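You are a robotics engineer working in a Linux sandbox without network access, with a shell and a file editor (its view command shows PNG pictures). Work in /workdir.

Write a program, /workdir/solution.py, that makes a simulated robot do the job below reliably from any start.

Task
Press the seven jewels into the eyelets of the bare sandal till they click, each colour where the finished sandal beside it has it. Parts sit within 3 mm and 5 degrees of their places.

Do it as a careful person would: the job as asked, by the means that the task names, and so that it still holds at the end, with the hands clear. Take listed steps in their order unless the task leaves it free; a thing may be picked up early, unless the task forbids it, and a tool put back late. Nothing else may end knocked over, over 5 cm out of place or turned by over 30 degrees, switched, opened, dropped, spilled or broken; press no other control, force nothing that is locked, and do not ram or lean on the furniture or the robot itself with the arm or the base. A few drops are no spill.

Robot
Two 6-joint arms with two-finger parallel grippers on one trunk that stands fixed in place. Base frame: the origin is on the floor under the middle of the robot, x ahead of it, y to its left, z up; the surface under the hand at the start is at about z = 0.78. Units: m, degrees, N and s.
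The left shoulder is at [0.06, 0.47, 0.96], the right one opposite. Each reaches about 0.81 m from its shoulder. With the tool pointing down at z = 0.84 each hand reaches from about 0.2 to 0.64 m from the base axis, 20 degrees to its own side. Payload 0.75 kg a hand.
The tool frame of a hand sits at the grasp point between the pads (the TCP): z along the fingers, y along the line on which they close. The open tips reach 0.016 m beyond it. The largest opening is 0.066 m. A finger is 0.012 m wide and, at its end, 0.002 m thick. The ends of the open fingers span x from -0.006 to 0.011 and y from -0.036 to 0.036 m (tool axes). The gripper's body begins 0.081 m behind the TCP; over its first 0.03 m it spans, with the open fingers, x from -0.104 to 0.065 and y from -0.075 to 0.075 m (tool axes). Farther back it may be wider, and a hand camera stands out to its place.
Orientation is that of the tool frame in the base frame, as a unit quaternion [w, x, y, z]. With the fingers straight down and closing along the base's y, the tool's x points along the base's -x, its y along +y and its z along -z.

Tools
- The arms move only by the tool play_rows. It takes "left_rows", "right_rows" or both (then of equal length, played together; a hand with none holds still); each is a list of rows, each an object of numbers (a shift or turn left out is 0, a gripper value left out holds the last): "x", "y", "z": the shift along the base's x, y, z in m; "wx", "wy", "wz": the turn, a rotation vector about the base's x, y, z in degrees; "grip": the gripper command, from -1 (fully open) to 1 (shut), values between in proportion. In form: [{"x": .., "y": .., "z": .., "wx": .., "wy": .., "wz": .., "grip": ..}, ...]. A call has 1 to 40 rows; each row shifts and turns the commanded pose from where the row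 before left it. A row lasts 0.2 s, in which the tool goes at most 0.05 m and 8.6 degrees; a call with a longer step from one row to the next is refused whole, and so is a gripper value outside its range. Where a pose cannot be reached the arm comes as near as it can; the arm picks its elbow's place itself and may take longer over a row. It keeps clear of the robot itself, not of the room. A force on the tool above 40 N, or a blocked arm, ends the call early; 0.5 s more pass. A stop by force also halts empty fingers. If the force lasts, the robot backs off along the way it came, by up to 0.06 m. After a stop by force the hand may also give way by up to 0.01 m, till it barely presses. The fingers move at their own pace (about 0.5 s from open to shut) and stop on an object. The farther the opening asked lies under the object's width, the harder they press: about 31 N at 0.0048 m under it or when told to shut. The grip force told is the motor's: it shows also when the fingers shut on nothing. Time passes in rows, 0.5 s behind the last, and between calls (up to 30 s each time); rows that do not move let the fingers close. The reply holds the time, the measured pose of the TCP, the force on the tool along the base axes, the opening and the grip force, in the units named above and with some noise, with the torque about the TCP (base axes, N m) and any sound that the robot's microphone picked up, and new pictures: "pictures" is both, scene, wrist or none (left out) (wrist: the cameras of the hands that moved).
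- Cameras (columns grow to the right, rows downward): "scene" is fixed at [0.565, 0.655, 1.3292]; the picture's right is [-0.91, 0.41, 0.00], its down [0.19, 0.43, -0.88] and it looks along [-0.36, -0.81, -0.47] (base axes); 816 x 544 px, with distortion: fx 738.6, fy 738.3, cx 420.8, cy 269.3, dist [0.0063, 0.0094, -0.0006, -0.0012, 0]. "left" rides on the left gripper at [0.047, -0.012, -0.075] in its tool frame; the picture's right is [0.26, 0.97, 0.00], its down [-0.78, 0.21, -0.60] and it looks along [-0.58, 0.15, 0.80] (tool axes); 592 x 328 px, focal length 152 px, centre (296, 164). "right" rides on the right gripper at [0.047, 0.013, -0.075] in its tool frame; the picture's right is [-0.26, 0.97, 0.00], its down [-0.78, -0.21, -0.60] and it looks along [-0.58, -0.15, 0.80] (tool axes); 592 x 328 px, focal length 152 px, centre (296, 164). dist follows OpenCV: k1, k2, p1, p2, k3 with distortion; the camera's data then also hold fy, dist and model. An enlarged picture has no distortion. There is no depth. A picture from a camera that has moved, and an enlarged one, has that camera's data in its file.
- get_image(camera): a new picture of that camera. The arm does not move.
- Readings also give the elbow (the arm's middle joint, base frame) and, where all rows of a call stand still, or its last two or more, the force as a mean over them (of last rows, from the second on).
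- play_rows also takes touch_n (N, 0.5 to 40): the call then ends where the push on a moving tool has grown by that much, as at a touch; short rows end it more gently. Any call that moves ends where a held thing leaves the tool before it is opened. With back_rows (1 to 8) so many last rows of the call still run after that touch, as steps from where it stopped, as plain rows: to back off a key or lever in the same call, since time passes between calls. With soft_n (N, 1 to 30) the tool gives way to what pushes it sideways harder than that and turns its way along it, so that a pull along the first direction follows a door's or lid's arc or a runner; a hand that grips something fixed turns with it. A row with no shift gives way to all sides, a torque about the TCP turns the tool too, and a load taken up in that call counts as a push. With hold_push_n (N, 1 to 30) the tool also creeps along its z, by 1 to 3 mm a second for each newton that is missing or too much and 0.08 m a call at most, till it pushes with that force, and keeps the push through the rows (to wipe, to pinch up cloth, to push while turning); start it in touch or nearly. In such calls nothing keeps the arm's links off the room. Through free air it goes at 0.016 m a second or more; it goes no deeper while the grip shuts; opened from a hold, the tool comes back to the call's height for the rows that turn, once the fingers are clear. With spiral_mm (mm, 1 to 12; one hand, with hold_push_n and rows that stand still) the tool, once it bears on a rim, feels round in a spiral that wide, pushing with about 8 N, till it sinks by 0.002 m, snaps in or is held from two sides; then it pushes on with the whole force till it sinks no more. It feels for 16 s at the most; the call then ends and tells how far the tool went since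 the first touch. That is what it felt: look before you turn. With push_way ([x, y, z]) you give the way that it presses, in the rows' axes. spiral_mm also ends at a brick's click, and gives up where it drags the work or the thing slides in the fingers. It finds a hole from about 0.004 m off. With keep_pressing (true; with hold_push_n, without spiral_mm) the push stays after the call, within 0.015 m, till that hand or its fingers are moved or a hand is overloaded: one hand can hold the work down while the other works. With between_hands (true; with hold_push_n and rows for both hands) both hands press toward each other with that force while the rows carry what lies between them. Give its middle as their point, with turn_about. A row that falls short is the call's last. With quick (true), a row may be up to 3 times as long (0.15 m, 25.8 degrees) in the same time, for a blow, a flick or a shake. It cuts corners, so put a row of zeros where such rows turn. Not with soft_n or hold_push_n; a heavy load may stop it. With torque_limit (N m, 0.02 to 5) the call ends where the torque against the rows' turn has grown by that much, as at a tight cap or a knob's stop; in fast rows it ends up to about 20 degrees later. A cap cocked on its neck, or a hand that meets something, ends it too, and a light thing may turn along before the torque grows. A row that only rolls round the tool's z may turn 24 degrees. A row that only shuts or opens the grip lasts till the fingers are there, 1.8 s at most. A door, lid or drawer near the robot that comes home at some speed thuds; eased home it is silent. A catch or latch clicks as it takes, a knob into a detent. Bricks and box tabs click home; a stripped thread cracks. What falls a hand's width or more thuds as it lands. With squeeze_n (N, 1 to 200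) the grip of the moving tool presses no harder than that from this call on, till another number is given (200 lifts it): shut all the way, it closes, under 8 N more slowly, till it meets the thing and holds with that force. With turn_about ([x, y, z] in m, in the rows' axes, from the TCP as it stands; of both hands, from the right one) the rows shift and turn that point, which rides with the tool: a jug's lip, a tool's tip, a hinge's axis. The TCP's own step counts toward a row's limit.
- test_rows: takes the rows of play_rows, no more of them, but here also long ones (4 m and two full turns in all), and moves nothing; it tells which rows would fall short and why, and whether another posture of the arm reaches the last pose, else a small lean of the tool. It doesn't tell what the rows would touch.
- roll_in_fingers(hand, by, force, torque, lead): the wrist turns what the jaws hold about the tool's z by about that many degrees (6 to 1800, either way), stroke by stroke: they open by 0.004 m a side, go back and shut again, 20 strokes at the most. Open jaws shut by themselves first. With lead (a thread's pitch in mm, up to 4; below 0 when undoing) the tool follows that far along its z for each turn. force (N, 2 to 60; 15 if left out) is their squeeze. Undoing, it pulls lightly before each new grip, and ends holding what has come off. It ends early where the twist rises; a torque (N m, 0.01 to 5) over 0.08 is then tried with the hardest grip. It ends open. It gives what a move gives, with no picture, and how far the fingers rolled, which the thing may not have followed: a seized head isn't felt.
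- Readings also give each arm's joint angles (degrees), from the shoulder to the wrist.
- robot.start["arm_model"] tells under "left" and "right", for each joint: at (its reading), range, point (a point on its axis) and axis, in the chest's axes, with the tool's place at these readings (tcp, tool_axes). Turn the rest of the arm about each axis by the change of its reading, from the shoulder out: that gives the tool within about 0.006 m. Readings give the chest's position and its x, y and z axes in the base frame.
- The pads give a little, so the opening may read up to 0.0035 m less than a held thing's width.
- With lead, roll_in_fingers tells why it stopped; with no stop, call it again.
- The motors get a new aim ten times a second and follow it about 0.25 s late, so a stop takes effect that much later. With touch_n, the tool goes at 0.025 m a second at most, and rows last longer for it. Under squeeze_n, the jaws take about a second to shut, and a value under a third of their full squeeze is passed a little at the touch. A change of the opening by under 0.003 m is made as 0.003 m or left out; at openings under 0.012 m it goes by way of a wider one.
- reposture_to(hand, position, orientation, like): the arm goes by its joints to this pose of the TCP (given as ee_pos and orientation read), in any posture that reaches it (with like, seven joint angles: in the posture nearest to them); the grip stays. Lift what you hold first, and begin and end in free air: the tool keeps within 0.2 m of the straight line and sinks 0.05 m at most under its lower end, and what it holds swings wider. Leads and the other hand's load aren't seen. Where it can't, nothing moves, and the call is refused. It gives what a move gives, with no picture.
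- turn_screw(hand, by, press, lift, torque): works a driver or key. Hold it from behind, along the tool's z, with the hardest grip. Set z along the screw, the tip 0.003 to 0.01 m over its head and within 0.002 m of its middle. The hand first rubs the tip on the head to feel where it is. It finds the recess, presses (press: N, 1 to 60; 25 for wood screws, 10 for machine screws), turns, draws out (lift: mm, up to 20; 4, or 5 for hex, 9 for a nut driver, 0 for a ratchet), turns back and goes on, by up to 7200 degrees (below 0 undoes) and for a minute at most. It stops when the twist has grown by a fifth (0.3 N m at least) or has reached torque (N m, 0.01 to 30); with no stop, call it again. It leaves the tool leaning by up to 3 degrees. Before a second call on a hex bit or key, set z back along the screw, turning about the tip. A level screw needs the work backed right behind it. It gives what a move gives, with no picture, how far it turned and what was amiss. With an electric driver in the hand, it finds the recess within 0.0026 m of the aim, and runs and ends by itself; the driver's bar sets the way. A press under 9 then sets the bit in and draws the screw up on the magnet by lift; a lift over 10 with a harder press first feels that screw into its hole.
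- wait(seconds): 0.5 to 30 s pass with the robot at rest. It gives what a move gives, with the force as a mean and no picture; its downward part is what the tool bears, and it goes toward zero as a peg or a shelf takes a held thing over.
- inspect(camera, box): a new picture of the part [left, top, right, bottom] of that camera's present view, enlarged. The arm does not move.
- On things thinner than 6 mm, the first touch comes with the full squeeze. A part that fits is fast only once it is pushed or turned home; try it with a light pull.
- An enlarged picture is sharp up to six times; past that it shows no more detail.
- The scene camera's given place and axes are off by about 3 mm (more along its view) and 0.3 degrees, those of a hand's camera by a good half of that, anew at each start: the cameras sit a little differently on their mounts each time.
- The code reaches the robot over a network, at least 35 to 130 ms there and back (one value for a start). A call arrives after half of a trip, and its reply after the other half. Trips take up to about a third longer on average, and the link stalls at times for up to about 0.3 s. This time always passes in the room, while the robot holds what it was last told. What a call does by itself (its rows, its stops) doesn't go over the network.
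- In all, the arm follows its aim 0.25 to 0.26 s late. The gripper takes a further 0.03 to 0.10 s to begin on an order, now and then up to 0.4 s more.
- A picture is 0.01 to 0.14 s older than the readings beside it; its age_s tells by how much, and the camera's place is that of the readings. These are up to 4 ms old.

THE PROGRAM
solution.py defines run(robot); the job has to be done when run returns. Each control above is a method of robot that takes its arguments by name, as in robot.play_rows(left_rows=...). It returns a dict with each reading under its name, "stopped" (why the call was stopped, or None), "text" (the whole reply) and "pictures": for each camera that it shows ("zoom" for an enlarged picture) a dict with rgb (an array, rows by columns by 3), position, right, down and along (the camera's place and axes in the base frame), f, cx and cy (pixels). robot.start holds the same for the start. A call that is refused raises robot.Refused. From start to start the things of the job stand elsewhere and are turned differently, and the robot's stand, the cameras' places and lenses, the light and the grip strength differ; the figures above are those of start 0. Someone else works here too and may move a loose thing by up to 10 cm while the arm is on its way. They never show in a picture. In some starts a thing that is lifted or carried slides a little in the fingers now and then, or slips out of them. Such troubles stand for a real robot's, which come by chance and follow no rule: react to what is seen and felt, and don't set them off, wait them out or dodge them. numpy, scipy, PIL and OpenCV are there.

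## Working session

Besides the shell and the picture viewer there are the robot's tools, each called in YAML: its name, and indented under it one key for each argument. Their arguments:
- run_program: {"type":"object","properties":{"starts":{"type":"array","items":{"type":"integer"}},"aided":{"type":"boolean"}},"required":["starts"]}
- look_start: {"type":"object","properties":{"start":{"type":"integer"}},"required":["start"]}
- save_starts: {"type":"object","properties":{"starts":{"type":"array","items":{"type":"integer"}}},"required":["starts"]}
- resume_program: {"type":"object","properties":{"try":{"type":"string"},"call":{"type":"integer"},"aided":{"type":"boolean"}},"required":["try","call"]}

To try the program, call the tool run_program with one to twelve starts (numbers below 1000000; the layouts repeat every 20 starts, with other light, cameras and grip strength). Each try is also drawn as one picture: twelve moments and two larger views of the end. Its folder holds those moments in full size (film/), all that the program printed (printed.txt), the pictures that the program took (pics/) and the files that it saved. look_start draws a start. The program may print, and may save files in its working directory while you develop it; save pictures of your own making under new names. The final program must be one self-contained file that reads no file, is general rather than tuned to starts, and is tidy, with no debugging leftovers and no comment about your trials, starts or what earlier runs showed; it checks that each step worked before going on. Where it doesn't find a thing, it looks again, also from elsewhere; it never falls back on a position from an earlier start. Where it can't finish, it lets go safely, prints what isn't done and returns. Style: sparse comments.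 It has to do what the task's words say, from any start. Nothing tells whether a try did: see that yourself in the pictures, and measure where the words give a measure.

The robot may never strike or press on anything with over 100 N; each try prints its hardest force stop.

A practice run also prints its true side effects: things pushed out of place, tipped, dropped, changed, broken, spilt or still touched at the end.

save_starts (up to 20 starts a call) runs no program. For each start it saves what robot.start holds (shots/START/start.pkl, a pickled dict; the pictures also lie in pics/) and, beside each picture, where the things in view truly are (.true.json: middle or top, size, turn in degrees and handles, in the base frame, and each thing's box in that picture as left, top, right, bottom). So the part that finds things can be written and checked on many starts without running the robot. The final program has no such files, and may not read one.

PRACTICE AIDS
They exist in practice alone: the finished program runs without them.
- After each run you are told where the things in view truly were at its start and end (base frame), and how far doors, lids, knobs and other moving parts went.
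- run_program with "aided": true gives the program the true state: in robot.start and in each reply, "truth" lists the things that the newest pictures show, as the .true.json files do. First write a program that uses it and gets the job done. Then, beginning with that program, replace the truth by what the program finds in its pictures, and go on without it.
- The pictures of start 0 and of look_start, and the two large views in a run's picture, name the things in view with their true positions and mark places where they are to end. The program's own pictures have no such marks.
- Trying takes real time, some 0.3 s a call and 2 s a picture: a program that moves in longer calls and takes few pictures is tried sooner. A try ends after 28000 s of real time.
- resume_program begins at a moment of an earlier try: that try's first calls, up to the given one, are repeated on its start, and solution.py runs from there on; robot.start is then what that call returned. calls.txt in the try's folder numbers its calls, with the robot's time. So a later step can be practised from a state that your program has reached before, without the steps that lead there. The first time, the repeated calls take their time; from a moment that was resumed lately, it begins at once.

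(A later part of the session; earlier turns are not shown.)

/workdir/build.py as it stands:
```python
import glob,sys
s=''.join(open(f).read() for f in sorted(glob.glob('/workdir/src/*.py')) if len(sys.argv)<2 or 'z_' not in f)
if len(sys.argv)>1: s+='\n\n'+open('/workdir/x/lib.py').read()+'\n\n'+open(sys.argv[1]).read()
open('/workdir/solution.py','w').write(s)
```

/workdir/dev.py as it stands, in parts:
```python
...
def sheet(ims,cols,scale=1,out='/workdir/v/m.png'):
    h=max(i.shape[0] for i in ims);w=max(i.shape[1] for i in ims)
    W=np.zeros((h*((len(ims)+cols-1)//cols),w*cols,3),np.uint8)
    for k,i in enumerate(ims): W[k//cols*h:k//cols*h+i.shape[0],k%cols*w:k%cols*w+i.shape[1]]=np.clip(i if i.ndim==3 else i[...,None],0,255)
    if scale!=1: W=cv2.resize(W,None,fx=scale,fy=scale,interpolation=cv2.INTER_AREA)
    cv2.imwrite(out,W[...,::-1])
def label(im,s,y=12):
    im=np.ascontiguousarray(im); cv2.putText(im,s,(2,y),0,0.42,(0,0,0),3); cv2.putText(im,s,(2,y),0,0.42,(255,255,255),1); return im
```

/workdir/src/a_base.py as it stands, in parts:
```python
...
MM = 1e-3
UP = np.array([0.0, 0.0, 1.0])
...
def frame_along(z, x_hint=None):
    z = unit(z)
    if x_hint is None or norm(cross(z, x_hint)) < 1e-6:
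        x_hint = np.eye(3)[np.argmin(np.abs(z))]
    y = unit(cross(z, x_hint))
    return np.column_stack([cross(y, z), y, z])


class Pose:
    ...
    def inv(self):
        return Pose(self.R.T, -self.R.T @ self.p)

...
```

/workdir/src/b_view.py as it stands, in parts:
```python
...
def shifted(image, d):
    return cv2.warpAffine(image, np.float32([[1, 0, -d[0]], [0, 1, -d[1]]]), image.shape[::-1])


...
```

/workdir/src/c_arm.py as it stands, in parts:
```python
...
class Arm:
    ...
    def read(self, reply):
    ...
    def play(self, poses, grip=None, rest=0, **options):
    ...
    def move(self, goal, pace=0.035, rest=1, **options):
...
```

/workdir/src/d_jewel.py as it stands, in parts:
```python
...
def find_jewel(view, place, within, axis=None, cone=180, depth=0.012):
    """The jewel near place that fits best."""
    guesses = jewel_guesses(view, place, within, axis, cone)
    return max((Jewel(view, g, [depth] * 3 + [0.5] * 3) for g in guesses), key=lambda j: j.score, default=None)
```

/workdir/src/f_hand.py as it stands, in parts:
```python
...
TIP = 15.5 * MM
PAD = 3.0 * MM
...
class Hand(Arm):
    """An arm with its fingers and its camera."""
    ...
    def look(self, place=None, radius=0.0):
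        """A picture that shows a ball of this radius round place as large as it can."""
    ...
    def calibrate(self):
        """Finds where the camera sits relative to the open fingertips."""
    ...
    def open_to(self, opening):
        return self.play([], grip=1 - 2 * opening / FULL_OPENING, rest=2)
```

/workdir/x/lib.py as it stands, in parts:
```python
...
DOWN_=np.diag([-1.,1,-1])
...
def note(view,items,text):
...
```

```bash
cd /workdir && cat src/e_strap.py src/f_hand.py x/lib.py x/e8.py x/e9.py dev.py mont.py
```

```text
# ---------------------------------------------------------------- sandals

# A strap's frame lies in its middle eyelet, with y along the sandal.
EYELETS = MM * np.array([(0, 0, 0), (28, 0, -0.7), (-28, 0, -0.7), (15, 31, 0), (-15, 31, 0), (15, -31, 0), (-15, -31, 0)])
RING = 5.6 * MM
SEAT = np.array([0, 0, 4.6 * MM])


def strap_parts(filled, eye):
    """Outlines of a strap's seven places: a jewel where one is set, else the eyelet."""
    parts = []
    for spot, full in zip(EYELETS, filled):
        if full:
            X, T, w = jewel_outline(eye - spot - SEAT)
            head = X[:, 2] > -4.3 * MM
            parts.append((X[head] + spot + SEAT, T[head], 0.4 * w[head]))
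        else:
            parts.append(circle(spot, RING, 36))
    return parts


def fit_strap(view, guess, filled, within, lean):
    return fit_parts(view, functools.partial(strap_parts, filled), guess, within, np.array([within] * 3 + [lean] * 3))


# ---------------------------------------------------------------- hands

TIP = 15.5 * MM
PAD = 3.0 * MM


def finger_corners(opening, sign, back):
    """Corners of a finger's cross-section that far behind its tip, in the tool's frame."""
    inner, outer = sign * opening / 2, sign * (opening / 2 + 1.5 * MM + 0.415 * back)
    near, far = 9.6 * MM + 0.206 * back, -0.6 * MM - 0.116 * back
    return np.array([(far, inner, TIP - back), (near, inner, TIP - back), (near, outer, TIP - back), (far, outer, TIP - back)])


def finger_parts(opening, eye):
    parts = []
    for sign in (-1, 1):
        tip, root = finger_corners(opening, sign, 0), finger_corners(opening, sign, 0.022)
        parts.append(joined([line(tip[2], root[2], 25), line(tip[0], tip[1], 14), line(tip[0], root[0], 20)]))
    return parts


class Hand(Arm):
    """An arm with its fingers and its camera."""

    def __init__(self, robot, side):
        super().__init__(robot, side)
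        picture = robot.start["pictures"][side]
        self.given = self.pose.inv() * pose_of_picture(picture)
        self.mount, self.calibrated = self.given, False
        self.wide = View(picture["rgb"], picture["f"], (picture["cx"], picture["cy"]), self.given)

    def look(self, place=None, radius=0.0):
        """A picture that shows a ball of this radius round place as large as it can."""
        if place is None:
            picture = self.robot.get_image(camera=self.side)["pictures"][self.side]
        else:
            wide, local = self.wide, self.pose.inv()(place)
            R = frame_along(local - wide.pose.p)
            uv = wide.project(local + circle(0, radius, 12)[0] @ R.T)
            half = np.clip((np.ptp(uv, axis=0) / wide.size).max(), 1 / 6, 0.99) * wide.size / 2
            middle = np.clip((uv.min(0) + uv.max(0)) / 2, half, wide.size - half)
            box = [int(round(b)) for b in np.r_[middle - half, middle + half]]
            picture = self.robot.inspect(camera=self.side, box=box)["pictures"]["zoom"]
        tool = pose_of_picture(picture) * self.given.inv()
        view = View(picture["rgb"], picture["f"], (picture["cx"], picture["cy"]), tool * self.mount)
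        view.tool = tool
        for sign in (-1, 1):
            view.hide(tool(np.vstack([finger_corners(self.width, sign, back) for back in (0, 0.065)])))
        return view

    def calibrate(self):
        """Finds where the camera sits relative to the open fingertips."""
        view = self.look(self.pose([PAD, 0, TIP - 0.006]), 0.026)
        view.hidden[:] = 0
        spread = np.array([0.004] * 3 + [1e-4] * 3)
        fingers, fit = fit_parts(view, functools.partial(finger_parts, FULL_OPENING), view.tool, 0.005, spread)
        if fit > 0.5:
            self.mount, self.calibrated = fingers.inv() * view.pose, True
        return view, fingers, fit

    def open_to(self, opening):
        return self.play([], grip=1 - 2 * opening / FULL_OPENING, rest=2)
import pickle,os
np.set_printoptions(precision=2,suppress=True,linewidth=200)
DOWN_=np.diag([-1.,1,-1])
LOG=[];_N=[0]
def save(): pickle.dump(LOG,open('log.pkl','wb'))
def note(view,items,text):
    im=np.ascontiguousarray(np.clip(view.raw,0,255).astype(np.uint8)).copy()
    for outline,pose in items:
        X,T,w=outline(pose.inv()(view.pose.p))
        for u in view.project(pose(X)): cv2.circle(im,(int((u[0]-.5)*16),int((u[1]-.5)*16)),9,(255,0,255),-1,cv2.LINE_AA,4)
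    im[cv2.morphologyEx(view.hidden,cv2.MORPH_GRADIENT,np.ones((2,2)))>0]=(0,255,255)
    text='%d %s'%(_N[0],text)
    cv2.putText(im,text,(2,14),0,0.5,(0,0,0),3); cv2.putText(im,text,(2,14),0,0.5,(255,255,255),1)
    cv2.imwrite('n%03d.jpg'%_N[0],im[...,::-1],[1,90]); _N[0]+=1
def show(tag,h,r):
    extra={k:v for k,v in r.items() if not k.startswith(('left_','right_','chest','text','time','pictures','truth','stopped'))}
    print(tag,h.side,h.pose.p*1e3,'w',h.width,r[h.side+'_finger_force'],'F',h.force,r['stopped'],extra)
def at(p,R,depth): return Pose(R,p-R@np.array([PAD,0,TIP-depth]))
def see(h,p,within,tag,axis=None,cone=180):
    v=h.look(p,within+0.014); J=find_jewel(v,p,within,axis,cone)
    loc=v.tool.inv()*J.pose
    note(v,[(jewel_outline,J.pose)],f'{tag} s{J.score:.2f} {loc.p*1e3}'); print(tag,round(J.score,2),'local',loc.p*1e3,loc.z); J.local=loc
    return J
def approach(h,p,Rf,depth,tag,axis=None,cone=180):
    J=None
    for back,within in((0.04,0.016),(0.02,0.008)):
        R=Rf(J); h.move(at(p,R,depth-back)); J=see(h,p,within,tag,axis,cone); p=J.pose.p; axis,cone=J.pose.z,30
    R=Rf(J); g=at(p,R,depth)
    h.move(at(p,R,depth-0.008)); r=h.move(g); print('err',h.pose.to(g)[:3]*1e3)
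    J=see(h,p,0.005,tag+' in',axis,cone)
    r=h.play([],grip=1,rest=3); show('shut',h,r)
    return J
def insert(h,strap,filled,k):
    J=see(h,h.pose([PAD,0,TIP-0.002]),0.005,'held',-h.pose.z,25); loc=J.local
    def goal(hgt):
        R=turn_onto(DOWN_@loc.z,strap.z)@DOWN_
        return Pose(R,strap(EYELETS[k]+SEAT+[0,0,hgt+0.007])-R@loc.p)
    h.move(goal(0.06))
    for hgt,within in((0.03,0.012),(0.012,0.006),(0.003,0.004)):
        h.move(goal(hgt)); v=h.look(strap.p,0.042); v.hide((v.tool*loc)(np.vstack([circle((0,0,z),0.008,12)[0] for z in(-.005,.007)])))
        strap,s=fit_strap(v,strap,filled,within,0.06); 
        rel=strap.inv()*v.tool*loc; print('strap',round(s,2),'jewel rel',(rel.p-EYELETS[k])*1e3,rel.z,np.degrees(turn_of(strap.R)))
        note(v,[(lambda e:joined(strap_parts(filled,e)),strap)],f'strap {s:.2f}')
    for hgt in(0.0005,-0.003,-0.007,-0.011,-0.016,-0.022,-0.03,-0.04):
        if hgt>-0.008: r=h.move(goal(hgt),rest=3)
        else: r=h.play([h.pose,h.pose.shifted(-strap.z*0.006)],rest=3)
        rel=strap.inv()*h.pose*loc; show('push %s'%((rel.p-EYELETS[k])*1e3),h,r)
        if 'click' in r['text']: print(r['text'][-200:]); break
    see(h,(h.pose*loc).p,0.005,'after',-h.pose.z,25)
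    h.open_to(0.024); h.move(h.pose.shifted(UP*0.04))
    filled[k]=True; v=h.look(strap.p,0.042); strap,s=fit_strap(v,strap,filled,0.008,0.05); note(v,[(lambda e:joined(strap_parts(filled,e)),strap)],f'strap {s:.2f}')
    J=find_jewel(v,strap(EYELETS[k]+SEAT),0.004,strap.z,20); rel=strap.inv()*J.pose; print('seated',J.score,(rel.p-EYELETS[k])*1e3,rel.z)
    return strap
def run(robot):
    L,Rr=Hand(robot,'left'),Hand(robot,'right')
    B=np.array([.39,.15,.792]); strap=Pose(np.eye(3),B+[-.062,.123,.06]); filled=[False]*7
    Rr.move(Pose(DOWN_,[0.35,-0.2,0.95])); L.move(Pose(DOWN_,[.33,.1,.93]))
    for h in(L,Rr):
        v,P,s=h.calibrate(); print('cal',s,(v.tool.inv()*P).p*1e3)
    L.open_to(0.028)
    approach(L,np.array([.31,.007,.809]),lambda J:DOWN_,0.002,'up',UP,25)
    L.move(L.pose.shifted(UP*0.02)); L.move(L.pose.shifted(UP*0.07))
    strap=insert(L,strap,filled,0)
    L.move(Pose(DOWN_,[.33,.3,1.0]))
    T=[t for t in robot.start['truth'] if 'jewel' in t['name'] and t['tilt']==90]; p=np.array(min(T,key=lambda t:t['centre'][1])['centre'])
    Rr.open_to(0.028); Rr.move(at(p,DOWN_,-0.06)); J=see(Rr,p,0.02,'first')
    approach(Rr,J.pose.p,lambda j:frame_along(-UP,(j or J).pose.z),0.004,'side')
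    Rr.move(Rr.pose.shifted(UP*0.03))
    J=see(Rr,Rr.pose([PAD,0,TIP-0.004]),0.005,'held',Rr.pose.R[:,0],25)
    H=np.array([.38,.05,.91]); RR=about([1,0,0],45)@about(UP,-90)@DOWN_; RL=about([1,0,0],-45)@DOWN_
    Rr.move(Rr.pose.shifted(UP*0.05)); Rr.move(Pose(RR,H-RR@J.local.p)); j=Rr.pose*J.local
    L.open_to(0.028); print('axis',j.z,RL[:,2])
    approach(L,j.p,lambda q:turn_onto(RL[:,2],-(q.pose.z if q else j.z))@RL,0.002,'over',j.z,30)
    r=Rr.open_to(0.03); show('open',Rr,r); Rr.move(Rr.pose.shifted(-0.05*Rr.pose.z))
    L.move(L.pose.shifted([0,.05,.03]))
    insert(L,strap,filled,3)
def at(p,R,depth): return Pose(R,p-R@np.array([PAD,0,TIP-depth]))
def see(h,p,within,tag,axis=None,cone=180):
    v=h.look(p,within+0.014); J=find_jewel(v,p,within,axis,cone)
    loc=v.tool.inv()*J.pose
    note(v,[(jewel_outline,J.pose)],f'{tag} s{J.score:.2f} {loc.p*1e3}'); print(tag,round(J.score,2),'local',loc.p*1e3,loc.z); J.local=loc
    return J
def approach(h,p,Rf,depth,tag,axis=None,cone=180):
    J=None
    for back,within in((0.04,0.016),(0.02,0.008)):
        R=Rf(J); h.move(at(p,R,depth-back)); J=see(h,p,within,tag,axis,cone); p=J.pose.p; axis,cone=J.pose.z,30
    R=Rf(J); g=at(p,R,depth)
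    h.move(at(p,R,depth-0.008)); r=h.move(g); print('err',h.pose.to(g)[:3]*1e3)
    J=see(h,p,0.005,tag+' in',axis,cone)
    r=h.play([],grip=1,rest=3); show('shut',h,r)
    return J
def insert(h,strap,filled,k,how):
    J=see(h,h.pose([PAD,0,TIP-0.002]),0.005,'held',-h.pose.z,25); loc=J.local
    def goal(hgt):
        R=turn_onto(DOWN_@loc.z,strap.z)@DOWN_
        return Pose(R,strap(EYELETS[k]+SEAT+[0,0,hgt+0.007])-R@loc.p)
    h.move(goal(0.06))
    for hgt,within in((0.03,0.012),(0.012,0.006),(0.003,0.004)):
        h.move(goal(hgt)); v=h.look(strap.p,0.042); v.hide((v.tool*loc)(np.vstack([circle((0,0,z),0.008,12)[0] for z in(-.005,.007)])))
        strap,s=fit_strap(v,strap,filled,within,0.06); 
        rel=strap.inv()*v.tool*loc; print('strap',round(s,2),'jewel rel',(rel.p-EYELETS[k])*1e3,rel.z,np.degrees(turn_of(strap.R)))
        note(v,[(lambda e:joined(strap_parts(filled,e)),strap)],f'strap {s:.2f}')
    def tell(tag,r):
        print(tag,((strap.inv()*h.pose*loc).p-EYELETS[k])*1e3,h.force,h.width,r['stopped'],{k:v for k,v in r.items() if not k.startswith(('left_','right_','chest','text','time','pictures','truth','stopped','left joints'))})
    def check(tag):
        nonlocal strap
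        f=list(filled); f[k]=True; v=h.look(strap.p,0.042); strap,s=fit_strap(v,strap,f,0.008,0.05); note(v,[(lambda e:joined(strap_parts(f,e)),strap)],f'{tag} {s:.2f}')
        v=h.look(strap(EYELETS[k]+SEAT),0.015); J=find_jewel(v,strap(EYELETS[k]+SEAT),0.004,strap.z,20); rel=strap.inv()*J.pose; print(tag,'seated',round(J.score,2),(rel.p-EYELETS[k])*1e3,rel.z)
        note(v,[(jewel_outline,J.pose)],tag)
    tell('down',h.move(goal(0.0005),rest=2))
    if how==0:
        tell('down',h.move(goal(-0.004),rest=2))
        for n in(6,12,18,25): tell('hold %d'%n,h.play([],rest=12,hold_push_n=n))
    if how==1:
        tell('down',h.move(goal(-0.004),rest=2)); tell('down',h.move(goal(-0.009),rest=2))
    if how==2:
        h.move(goal(0.0).shifted([0.002,0.0015,0]))
        tell('spiral',h.play([],rest=5,hold_push_n=20,spiral_mm=5))
    tell('open',h.open_to(0.024)); tell('up',h.move(goal(0.03))); check('first')
    if how==1:
        h.play([],grip=1,rest=3)
        top=lambda z:Pose(goal(0).R,strap(EYELETS[k]+SEAT+[0,0,0.0081+z])-goal(0).R@[PAD,0,TIP])
        h.move(top(0.008));h.move(top(0.001))
        for n in(6,12,18,25): tell('tips %d'%n,h.play([],rest=12,hold_push_n=n))
        tell('up',h.move(goal(0.03))); h.open_to(0.024); check('second')
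    filled[k]=True
    return strap
def run(robot):
    L,Rr=Hand(robot,'left'),Hand(robot,'right')
    B=np.array([.39,.15,.792]); strap=Pose(about([1,0,0],-3.5),B+[-.062,.123,.06]); filled=[False]*7
    Rr.move(Pose(DOWN_,[0.3,-0.4,1.0])); L.move(Pose(DOWN_,[.33,.1,.93]))
    L.calibrate()
    for how,(p,k) in enumerate((([.31,.007,.809],0),([.35,.007,.809],5),([.39,.007,.809],3))):
        L.open_to(0.028); L.move(Pose(DOWN_,np.array(p)+[0,0,.1]))
        approach(L,np.array(p),lambda J:DOWN_,0.0,'up',UP,25)
        L.move(L.pose.shifted(UP*0.02)); L.move(L.pose.shifted(UP*0.07))
        strap=insert(L,strap,filled,k,how)
        L.move(L.pose.shifted(UP*0.03))
import glob,pickle,sys
for _f in sorted(glob.glob('/workdir/src/*.py')): exec(compile(open(_f).read(),_f,'exec'))
np.set_printoptions(precision=2,suppress=True,linewidth=200)
def qm(q): return Rotation.from_quat([q[1],q[2],q[3],q[0]]).as_matrix()
def mkview(p,pose=None): return View(p['rgb'],p['f'],(p['cx'],p['cy']),pose or pose_of_picture(p))
def draw(view,outline,pose,im=None,col=(255,0,255),k=1):
    im=np.clip(view.raw,0,255).astype(np.uint8).copy() if im is None else im
    X,T,w=outline(pose.inv()(view.pose.p))
    for u in view.project(pose(X)): cv2.circle(im,(int((u[0]*k-.5)*16),int((u[1]*k-.5)*16)),10,col,-1,cv2.LINE_AA,4)
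    return im
def sheet(ims,cols,scale=1,out='/workdir/v/m.png'):
    h=max(i.shape[0] for i in ims);w=max(i.shape[1] for i in ims)
    W=np.zeros((h*((len(ims)+cols-1)//cols),w*cols,3),np.uint8)
    for k,i in enumerate(ims): W[k//cols*h:k//cols*h+i.shape[0],k%cols*w:k%cols*w+i.shape[1]]=np.clip(i if i.ndim==3 else i[...,None],0,255)
    if scale!=1: W=cv2.resize(W,None,fx=scale,fy=scale,interpolation=cv2.INTER_AREA)
    cv2.imwrite(out,W[...,::-1])
def label(im,s,y=12):
    im=np.ascontiguousarray(im); cv2.putText(im,s,(2,y),0,0.42,(0,0,0),3); cv2.putText(im,s,(2,y),0,0.42,(255,255,255),1); return im
import sys
from PIL import Image, ImageDraw
def mont(out,files,cols=2,scale=1.0):
    ims=[Image.open(f).convert('RGB') for f in files]
    ims=[i.resize((int(i.width*scale),int(i.height*scale))) for i in ims]
    w=max(i.width for i in ims);h=max(i.height for i in ims)
    W=Image.new('RGB',(w*cols,h*((len(ims)+cols-1)//cols)))
    for k,(i,f) in enumerate(zip(ims,files)):
        ImageDraw.Draw(i).text((3,3),f.split('/')[-1],fill=(255,0,255))
        W.paste(i,((k%cols)*w,(k//cols)*h))
    W.save(out)
if __name__=='__main__':
    mont('/workdir/v/m.png',sys.argv[3:],int(sys.argv[1]),float(sys.argv[2]))
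```

View /workdir/start0/pics/000_scene.png

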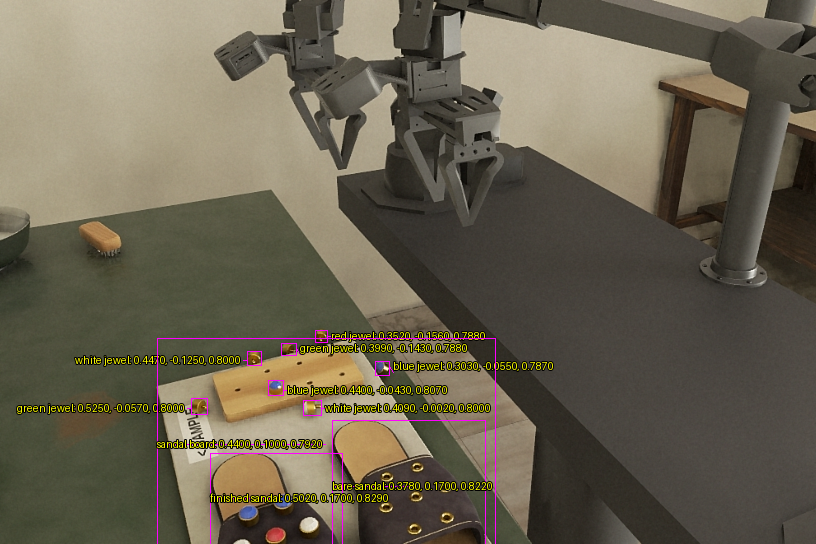

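```bash
cd /workdir && ls runs runs/011* runs/012* | head -120; ls shots/0 shots/0/pics; python3 -c "
import json,glob
for f in glob.glob('shots/0/pics/*scene*.true.json'):
    for t in json.load(open(f)) if isinstance(json.load(open(f)),list) else json.load(open(f)).values(): print(t)
" | cut -c1-300 | head -40
```

```text
runs:
002_start0
003_start0
004_start0
005_start14
006_start1
006_start10
006_start13
006_start2
006_start3
006_start4
006_start6
006_start8
007_start1
007_start2
008_start1
008_start2
008_start3
009_start1
010_start2
010_start3
011_start14
012_start14

runs/011_start14:
calls.txt
film
film.png
n000.jpg
n001.jpg
n002.jpg
n003.jpg
n004.jpg
n005.jpg
n006.jpg
n007.jpg
n008.jpg
n009.jpg
n010.jpg
n011.jpg
n012.jpg
n013.jpg
n014.jpg
n015.jpg
n016.jpg
n017.jpg
n018.jpg
n019.jpg
n020.jpg
n021.jpg
n022.jpg
pics
printed.txt
solution.py

runs/012_start14:
calls.txt
film
film.png
n000.jpg
n001.jpg
n002.jpg
n003.jpg
n004.jpg
n005.jpg
n006.jpg
n007.jpg
n008.jpg
n009.jpg
n010.jpg
n011.jpg
n012.jpg
n013.jpg
n014.jpg
n015.jpg
n016.jpg
n017.jpg
n018.jpg
n019.jpg
n020.jpg
n021.jpg
n022.jpg
n023.jpg
n024.jpg
n025.jpg
n026.jpg
n027.jpg
n028.jpg
pics
printed.txt
solution.py
shots/0:
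pics
start.pkl

shots/0/pics:
000_left.json
000_left.png
000_left.true.json
000_right.json
000_right.png
000_right.true.json
000_scene.json
000_scene.png
000_scene.true.json
0.0
[{'name': 'red jewel', 'centre': [0.352, -0.156, 0.788], 'size': [0.016, 0.016, 0.019], 'yaw': -116.0, 'tilt': 90, 'foot_top_z': [0.78, 0.796], 'box': [315, 330, 327, 342]}, {'name': 'white jewel', 'centre': [0.409, -0.002, 0.8], 'size': [0.016, 0.016, 0.019], 'yaw': 77.0, 'tilt': 90, 'foot_top_z': 
```

```bash
cd /workdir && python3 mont.py 5 0.4 $(for i in $(seq 0 19); do echo shots/$i/pics/000_scene.png; done) && cp v/m.png v/m1.png && cat > t.py <<'E'
exec(open('dev.py').read())
ims=[]
for s in (1,2,3,4,6,8,10,13):
    L=pickle.load(open(f'runs/006_start{s}/log.pkl','rb'))
    for r in L:
        if str(r.get('tag','')).startswith('survey'):
            for k,p in r['pictures'].items():
                if s==1: print(r['tag'],k,p['rgb'].shape,p['f'],np.array(p['position']),np.array(p['along']))
                if s in(1,3,6,10): ims.append(label(p['rgb'].copy(),f'{s} {k}'))
print(len(ims))
sheet(ims,4,0.7)
E
python3 t.py
```

```text
survey scene (544, 816, 3) 663.3 [ 0.8  -0.24  1.52] [-0.68  0.19 -0.71]
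survey left (328, 592, 3) 152.4 [0.33 0.18 1.14] [ 0.42  0.16 -0.89]
survey zoom (328, 592, 3) 304.7 [0.33 0.18 1.14] [ 0.42  0.16 -0.89]
survey right (328, 592, 3) 152.4 [ 0.3  -0.18  1.09] [ 0.46 -0.16 -0.87]
survey zoom (328, 592, 3) 304.7 [ 0.3  -0.18  1.09] [ 0.46 -0.16 -0.87]
survey right (328, 592, 3) 152.4 [ 0.44 -0.18  1.09] [ 0.45 -0.16 -0.88]
survey zoom (328, 592, 3) 304.7 [ 0.44 -0.18  1.09] [ 0.45 -0.16 -0.88]
28
```

View /workdir/v/m1.png

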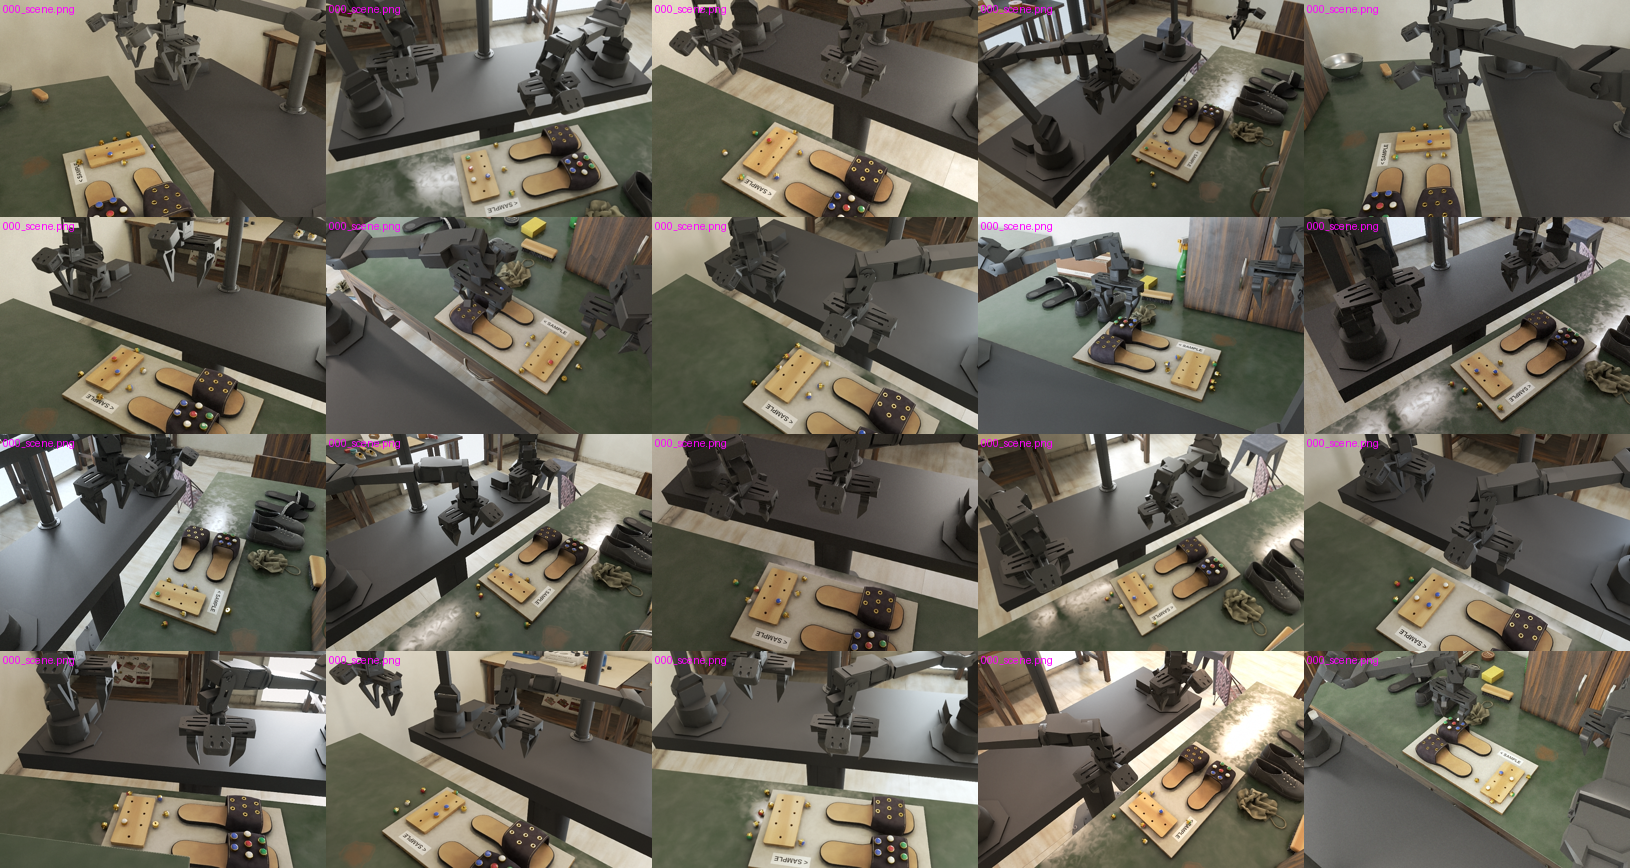

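View /workdir/v/m.png

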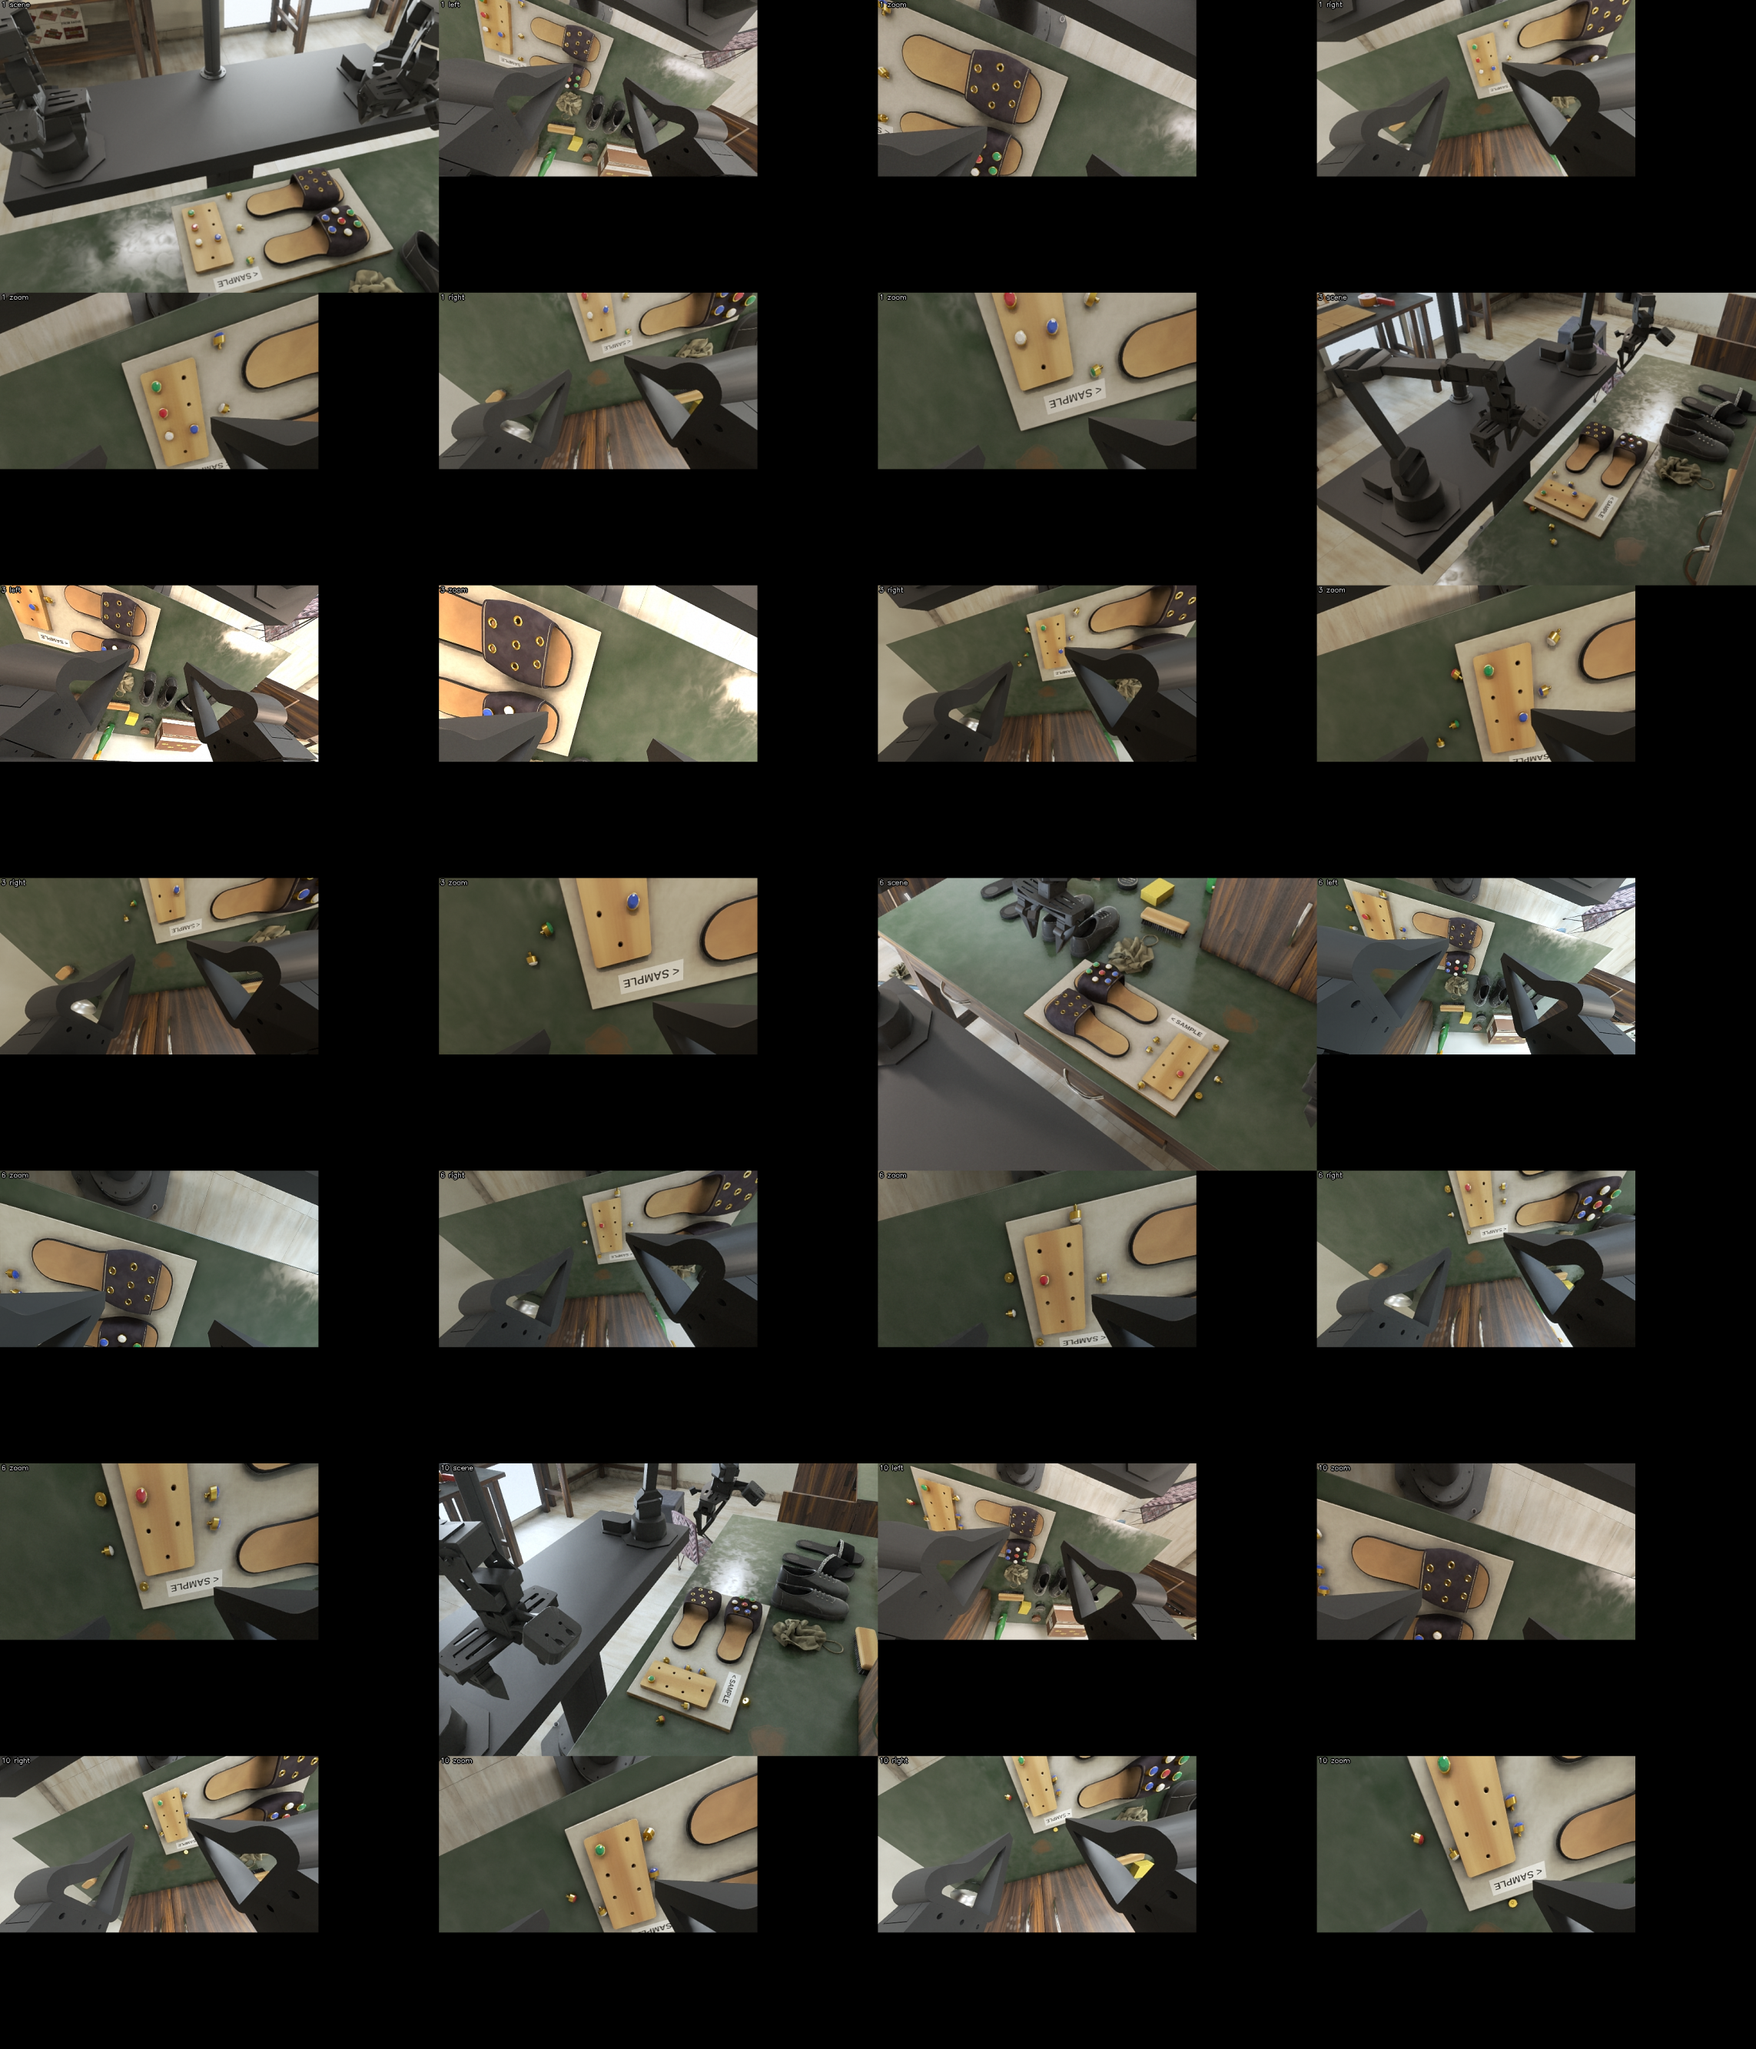

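```bash
cd /workdir && cat > x/e10.py <<'E'
def at(p,R,x,depth): return Pose(R,p-R@np.array([x,0,TIP-depth]))
def see(h,p,within,tag,axis=None,cone=180):
    v=h.look(p,within+0.014); J=find_jewel(v,p,within,axis,cone)
    J.local=v.tool.inv()*J.pose
    note(v,[(jewel_outline,J.pose)],f'{tag} s{J.score:.2f} {J.local.p*1e3}')
    return J
def run(robot):
    L,R_=Hand(robot,'left'),Hand(robot,'right'); h=R_
    L.move(Pose(DOWN_,[.33,.35,1.0])); h.move(Pose(DOWN_,[0.35,-0.2,0.95])); print(h.calibrate()[2])
    T=[t for t in robot.start['truth'] if 'jewel' in t['name'] and t['tilt']==90]; p=np.array(min(T,key=lambda t:t['centre'][1])['centre'])
    h.open_to(0.026); h.move(at(p,DOWN_,PAD,-0.06)); J=see(h,p,0.02,'first')
    for sign,ds in((1,(14,13,12,11,10,9,8)),(-1,(-10,-8,-7,-6,-5,-4,-3))):
        for d in ds:
            x=(d+sign*4.25)*MM
            for back in(0.03,0.012):
                R=frame_along(-UP,sign*J.pose.z); h.move(at(J.pose.p,R,x,0.005-back)); J=see(h,J.pose.p,0.012,'near',J.pose.z,40)
            R=frame_along(-UP,sign*J.pose.z); h.move(at(J.pose.p,R,x,0.005)); J=see(h,J.pose.p,0.005,'in',J.pose.z,30); a=J.local
            r=h.play([],grip=1,rest=3); w=h.width; h.move(h.pose.shifted(UP*0.012)); K=see(h,(h.pose*a).p,0.008,'held',J.pose.z,40); b=K.local
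            print(d,'before',(a.p-a.z*0.00425)*1e3,a.z,'w',w*1e3,h.width*1e3,'after',(b.p-b.z*0.00425)*1e3,b.z,round(K.score,2))
            h.move(at(J.pose.p,R,x,0.005)); h.open_to(0.026)
        h.move(h.pose.shifted(UP*0.04))
E
python3 build.py x/e10.py
```

```text
(no output)
```

run_program:
  starts: [14]
  aided: true

```text
start 14: the program ran to its end; ended at 213 s after 164 calls; force stops 12, the hardest at 45 N; side effects: js jewel0 on the floor; picture: runs/013_start14/film.png
truly, at the start (base frame, m): red jewel middle [0.371, -0.135, 0.788], turned 78.0 degrees; white jewel middle [0.31, 0.007, 0.807], turned -90.0 degrees; white jewel middle [0.39, -0.037, 0.807], turned -90.0 degrees; green jewel middle [0.335, -0.108, 0.788], turned 54.0 degrees; green jewel middle [0.415, -0.099, 0.788], turned -70.0 degrees; blue jewel middle [0.35, 0.007, 0.807], turned -90.0 degrees; blue jewel middle [0.39, 0.007, 0.807], turned -90.0 degrees; bare sandal middle [0.328, 0.22, 0.822], turned 90.0 degrees; sandal board middle [0.39, 0.15, 0.792], turned -90.0 degrees; finished sandal middle [0.452, 0.22, 0.829], turned 90.0 degrees; middle bench drawer middle [0.406, 0.17, 0.662], slid to 0.0 (shut 0.0, open 0.33); olive duster middle [0.606, 0.284, 0.793], its own corners [[0.668, 0.346, 0.781], [0.549, 0.325, 0.782], [0.549, 0.255, 0.782], [0.67, 0.249, 0.782]], 36% lying open
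truly, at the end (base frame, m): red jewel middle [0.145, -0.468, 0.008], turned 59.0 degrees; white jewel middle [0.316, 0.067, 0.807], turned -91.0 degrees; white jewel middle [0.395, 0.023, 0.807], turned -91.0 degrees; green jewel middle [0.322, -0.119, 0.79], turned -3.0 degrees; green jewel middle [0.415, -0.099, 0.788], turned -70.0 degrees; blue jewel middle [0.355, 0.067, 0.807], turned -91.0 degrees; blue jewel middle [0.395, 0.067, 0.807], turned -91.0 degrees; bare sandal middle [0.335, 0.279, 0.822], turned 90.0 degrees; finished sandal middle [0.459, 0.278, 0.829], turned 90.0 degrees; sandal board middle [0.397, 0.21, 0.792], turned -90.0 degrees; olive duster middle [0.606, 0.284, 0.793], its own corners [[0.668, 0.346, 0.781], [0.549, 0.325, 0.782], [0.549, 0.255, 0.782], [0.67, 0.249, 0.782]], 36% lying open; school shoe middle [0.632, 0.435, 0.815], turned -10.0 degrees; school shoe middle [0.619, 0.535, 0.815], turned 4.0 degrees; tie of the olive duster middle [0.705, 0.28, 0.782]
truly, parts that move: middle bench drawer slides from 0 (shut) to 330 (open) mm: 0 at the start, 0 to 0 on the way, 0 at the end; right bench drawer slides from 0 (shut) to 330 (open) mm: 0 at the start, 0 to 0 on the way, 0 at the end; right small cupboard door turns from 0 (shut) to 112 (open) degrees: 0 at the start, 0 to 0 on the way, 0 at the end
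0.8071506051253605
14 before [14.48  0.49 10.33] [ 1.   -0.    0.03] w 3.4 3.4 after [14.12 -0.07 10.47] [1.   0.03 0.02] 0.89
13 before [12.67  0.7  10.22] [ 1.   -0.    0.04] w 3.6 3.8 after [12.01 -0.31 12.32] [ 1.   -0.03  0.05] 0.81
12 before [13.28  0.03  8.79] [1.   0.   0.04] w 3.6 3.6 after [12.9  -0.25  9.11] [1.   0.01 0.05] 0.87
11 before [11.29  0.14  9.39] [ 1.   -0.    0.04] w 0.0 0.0 after [ 7.84 -4.23  6.6 ] [ 0.97 -0.12 -0.19] -0.59
10 before [17.99  4.67 22.6 ] [ 0.8  -0.34 -0.49] w 0.0 0.0 after [16.93  7.91 27.05] [ 0.48 -0.76 -0.43] 0.2
9 before [17.06 11.69 13.01] [0.92 0.15 0.36] w 0.0 0.0 after [21.39 10.58 18.25] [ 0.72  0.67 -0.2 ] 0.15
8 before [14.11  8.74 18.17] [ 0.94  0.12 -0.32] w 6.0 6.0 after [12.58 14.03 29.42] [ 0.92  0.12 -0.37] 0.29
-10 before [-11.34  -0.88  16.63] [-0.76 -0.01  0.65] w 2.0 2.0 after [-8.04  6.69 19.54] [-0.36  0.49  0.79] -1.0
-8 before [ -4.43 -20.63  33.99] [-0.98 -0.07 -0.17] w 0.0 0.0 after [ -5.18 -21.07  29.64] [-0.75 -0.56  0.36] -1.48
-7 before [-7.38 22.99 30.37] [-0.74 -0.42  0.53] w 0.0 0.0 after [-13.52  12.95  26.55] [-0.48  0.08  0.88] -1.0
-6 before [-14.46   7.1   22.25] [-0.24 -0.01  0.97] w 0.0 0.0 after [-15.57  13.71  21.98] [-0.1   0.44  0.89] -1.0
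-5 before [ 0.75 10.17 14.99] [ 0.14 -0.28  0.95] w 12.6 12.6 after [ 7.1  16.24  2.76] [ 0.12 -0.62  0.77] -1.33
-4 before [-1.98 11.78 20.48] [-0.3  -0.32  0.9 ] w 0.0 0.0 after [-7.75 16.64 16.56] [-0.69 -0.14  0.71] -1.92
-3 before [ -1.4  -24.43  20.37] [-0.82  0.55  0.12] w 0.0 0.0 after [ -6.71 -25.11  18.77] [-0.53  0.85 -0.01] -1.0
```

```bash
cd /workdir/runs/013_start14 && python3 /workdir/mont.py 4 0.62 n00[1-9].jpg n01[0-9].jpg n020.jpg; head -50 calls.txt | cut -c1-200 | tail -16
```

```text
35 39.4 s play_rows
36 40.9 s play_rows
37 41.0 s inspect
38 42.6 s play_rows
39 43.8 s play_rows
40 45.3 s play_rows
41 45.4 s inspect
42 47.0 s play_rows
43 47.0 s inspect
44 48.7 s play_rows
45 48.7 s inspect
46 50.1 s play_rows
47 51.7 s play_rows
48 51.7 s inspect
49 53.5 s play_rows
50 54.6 s play_rows
```

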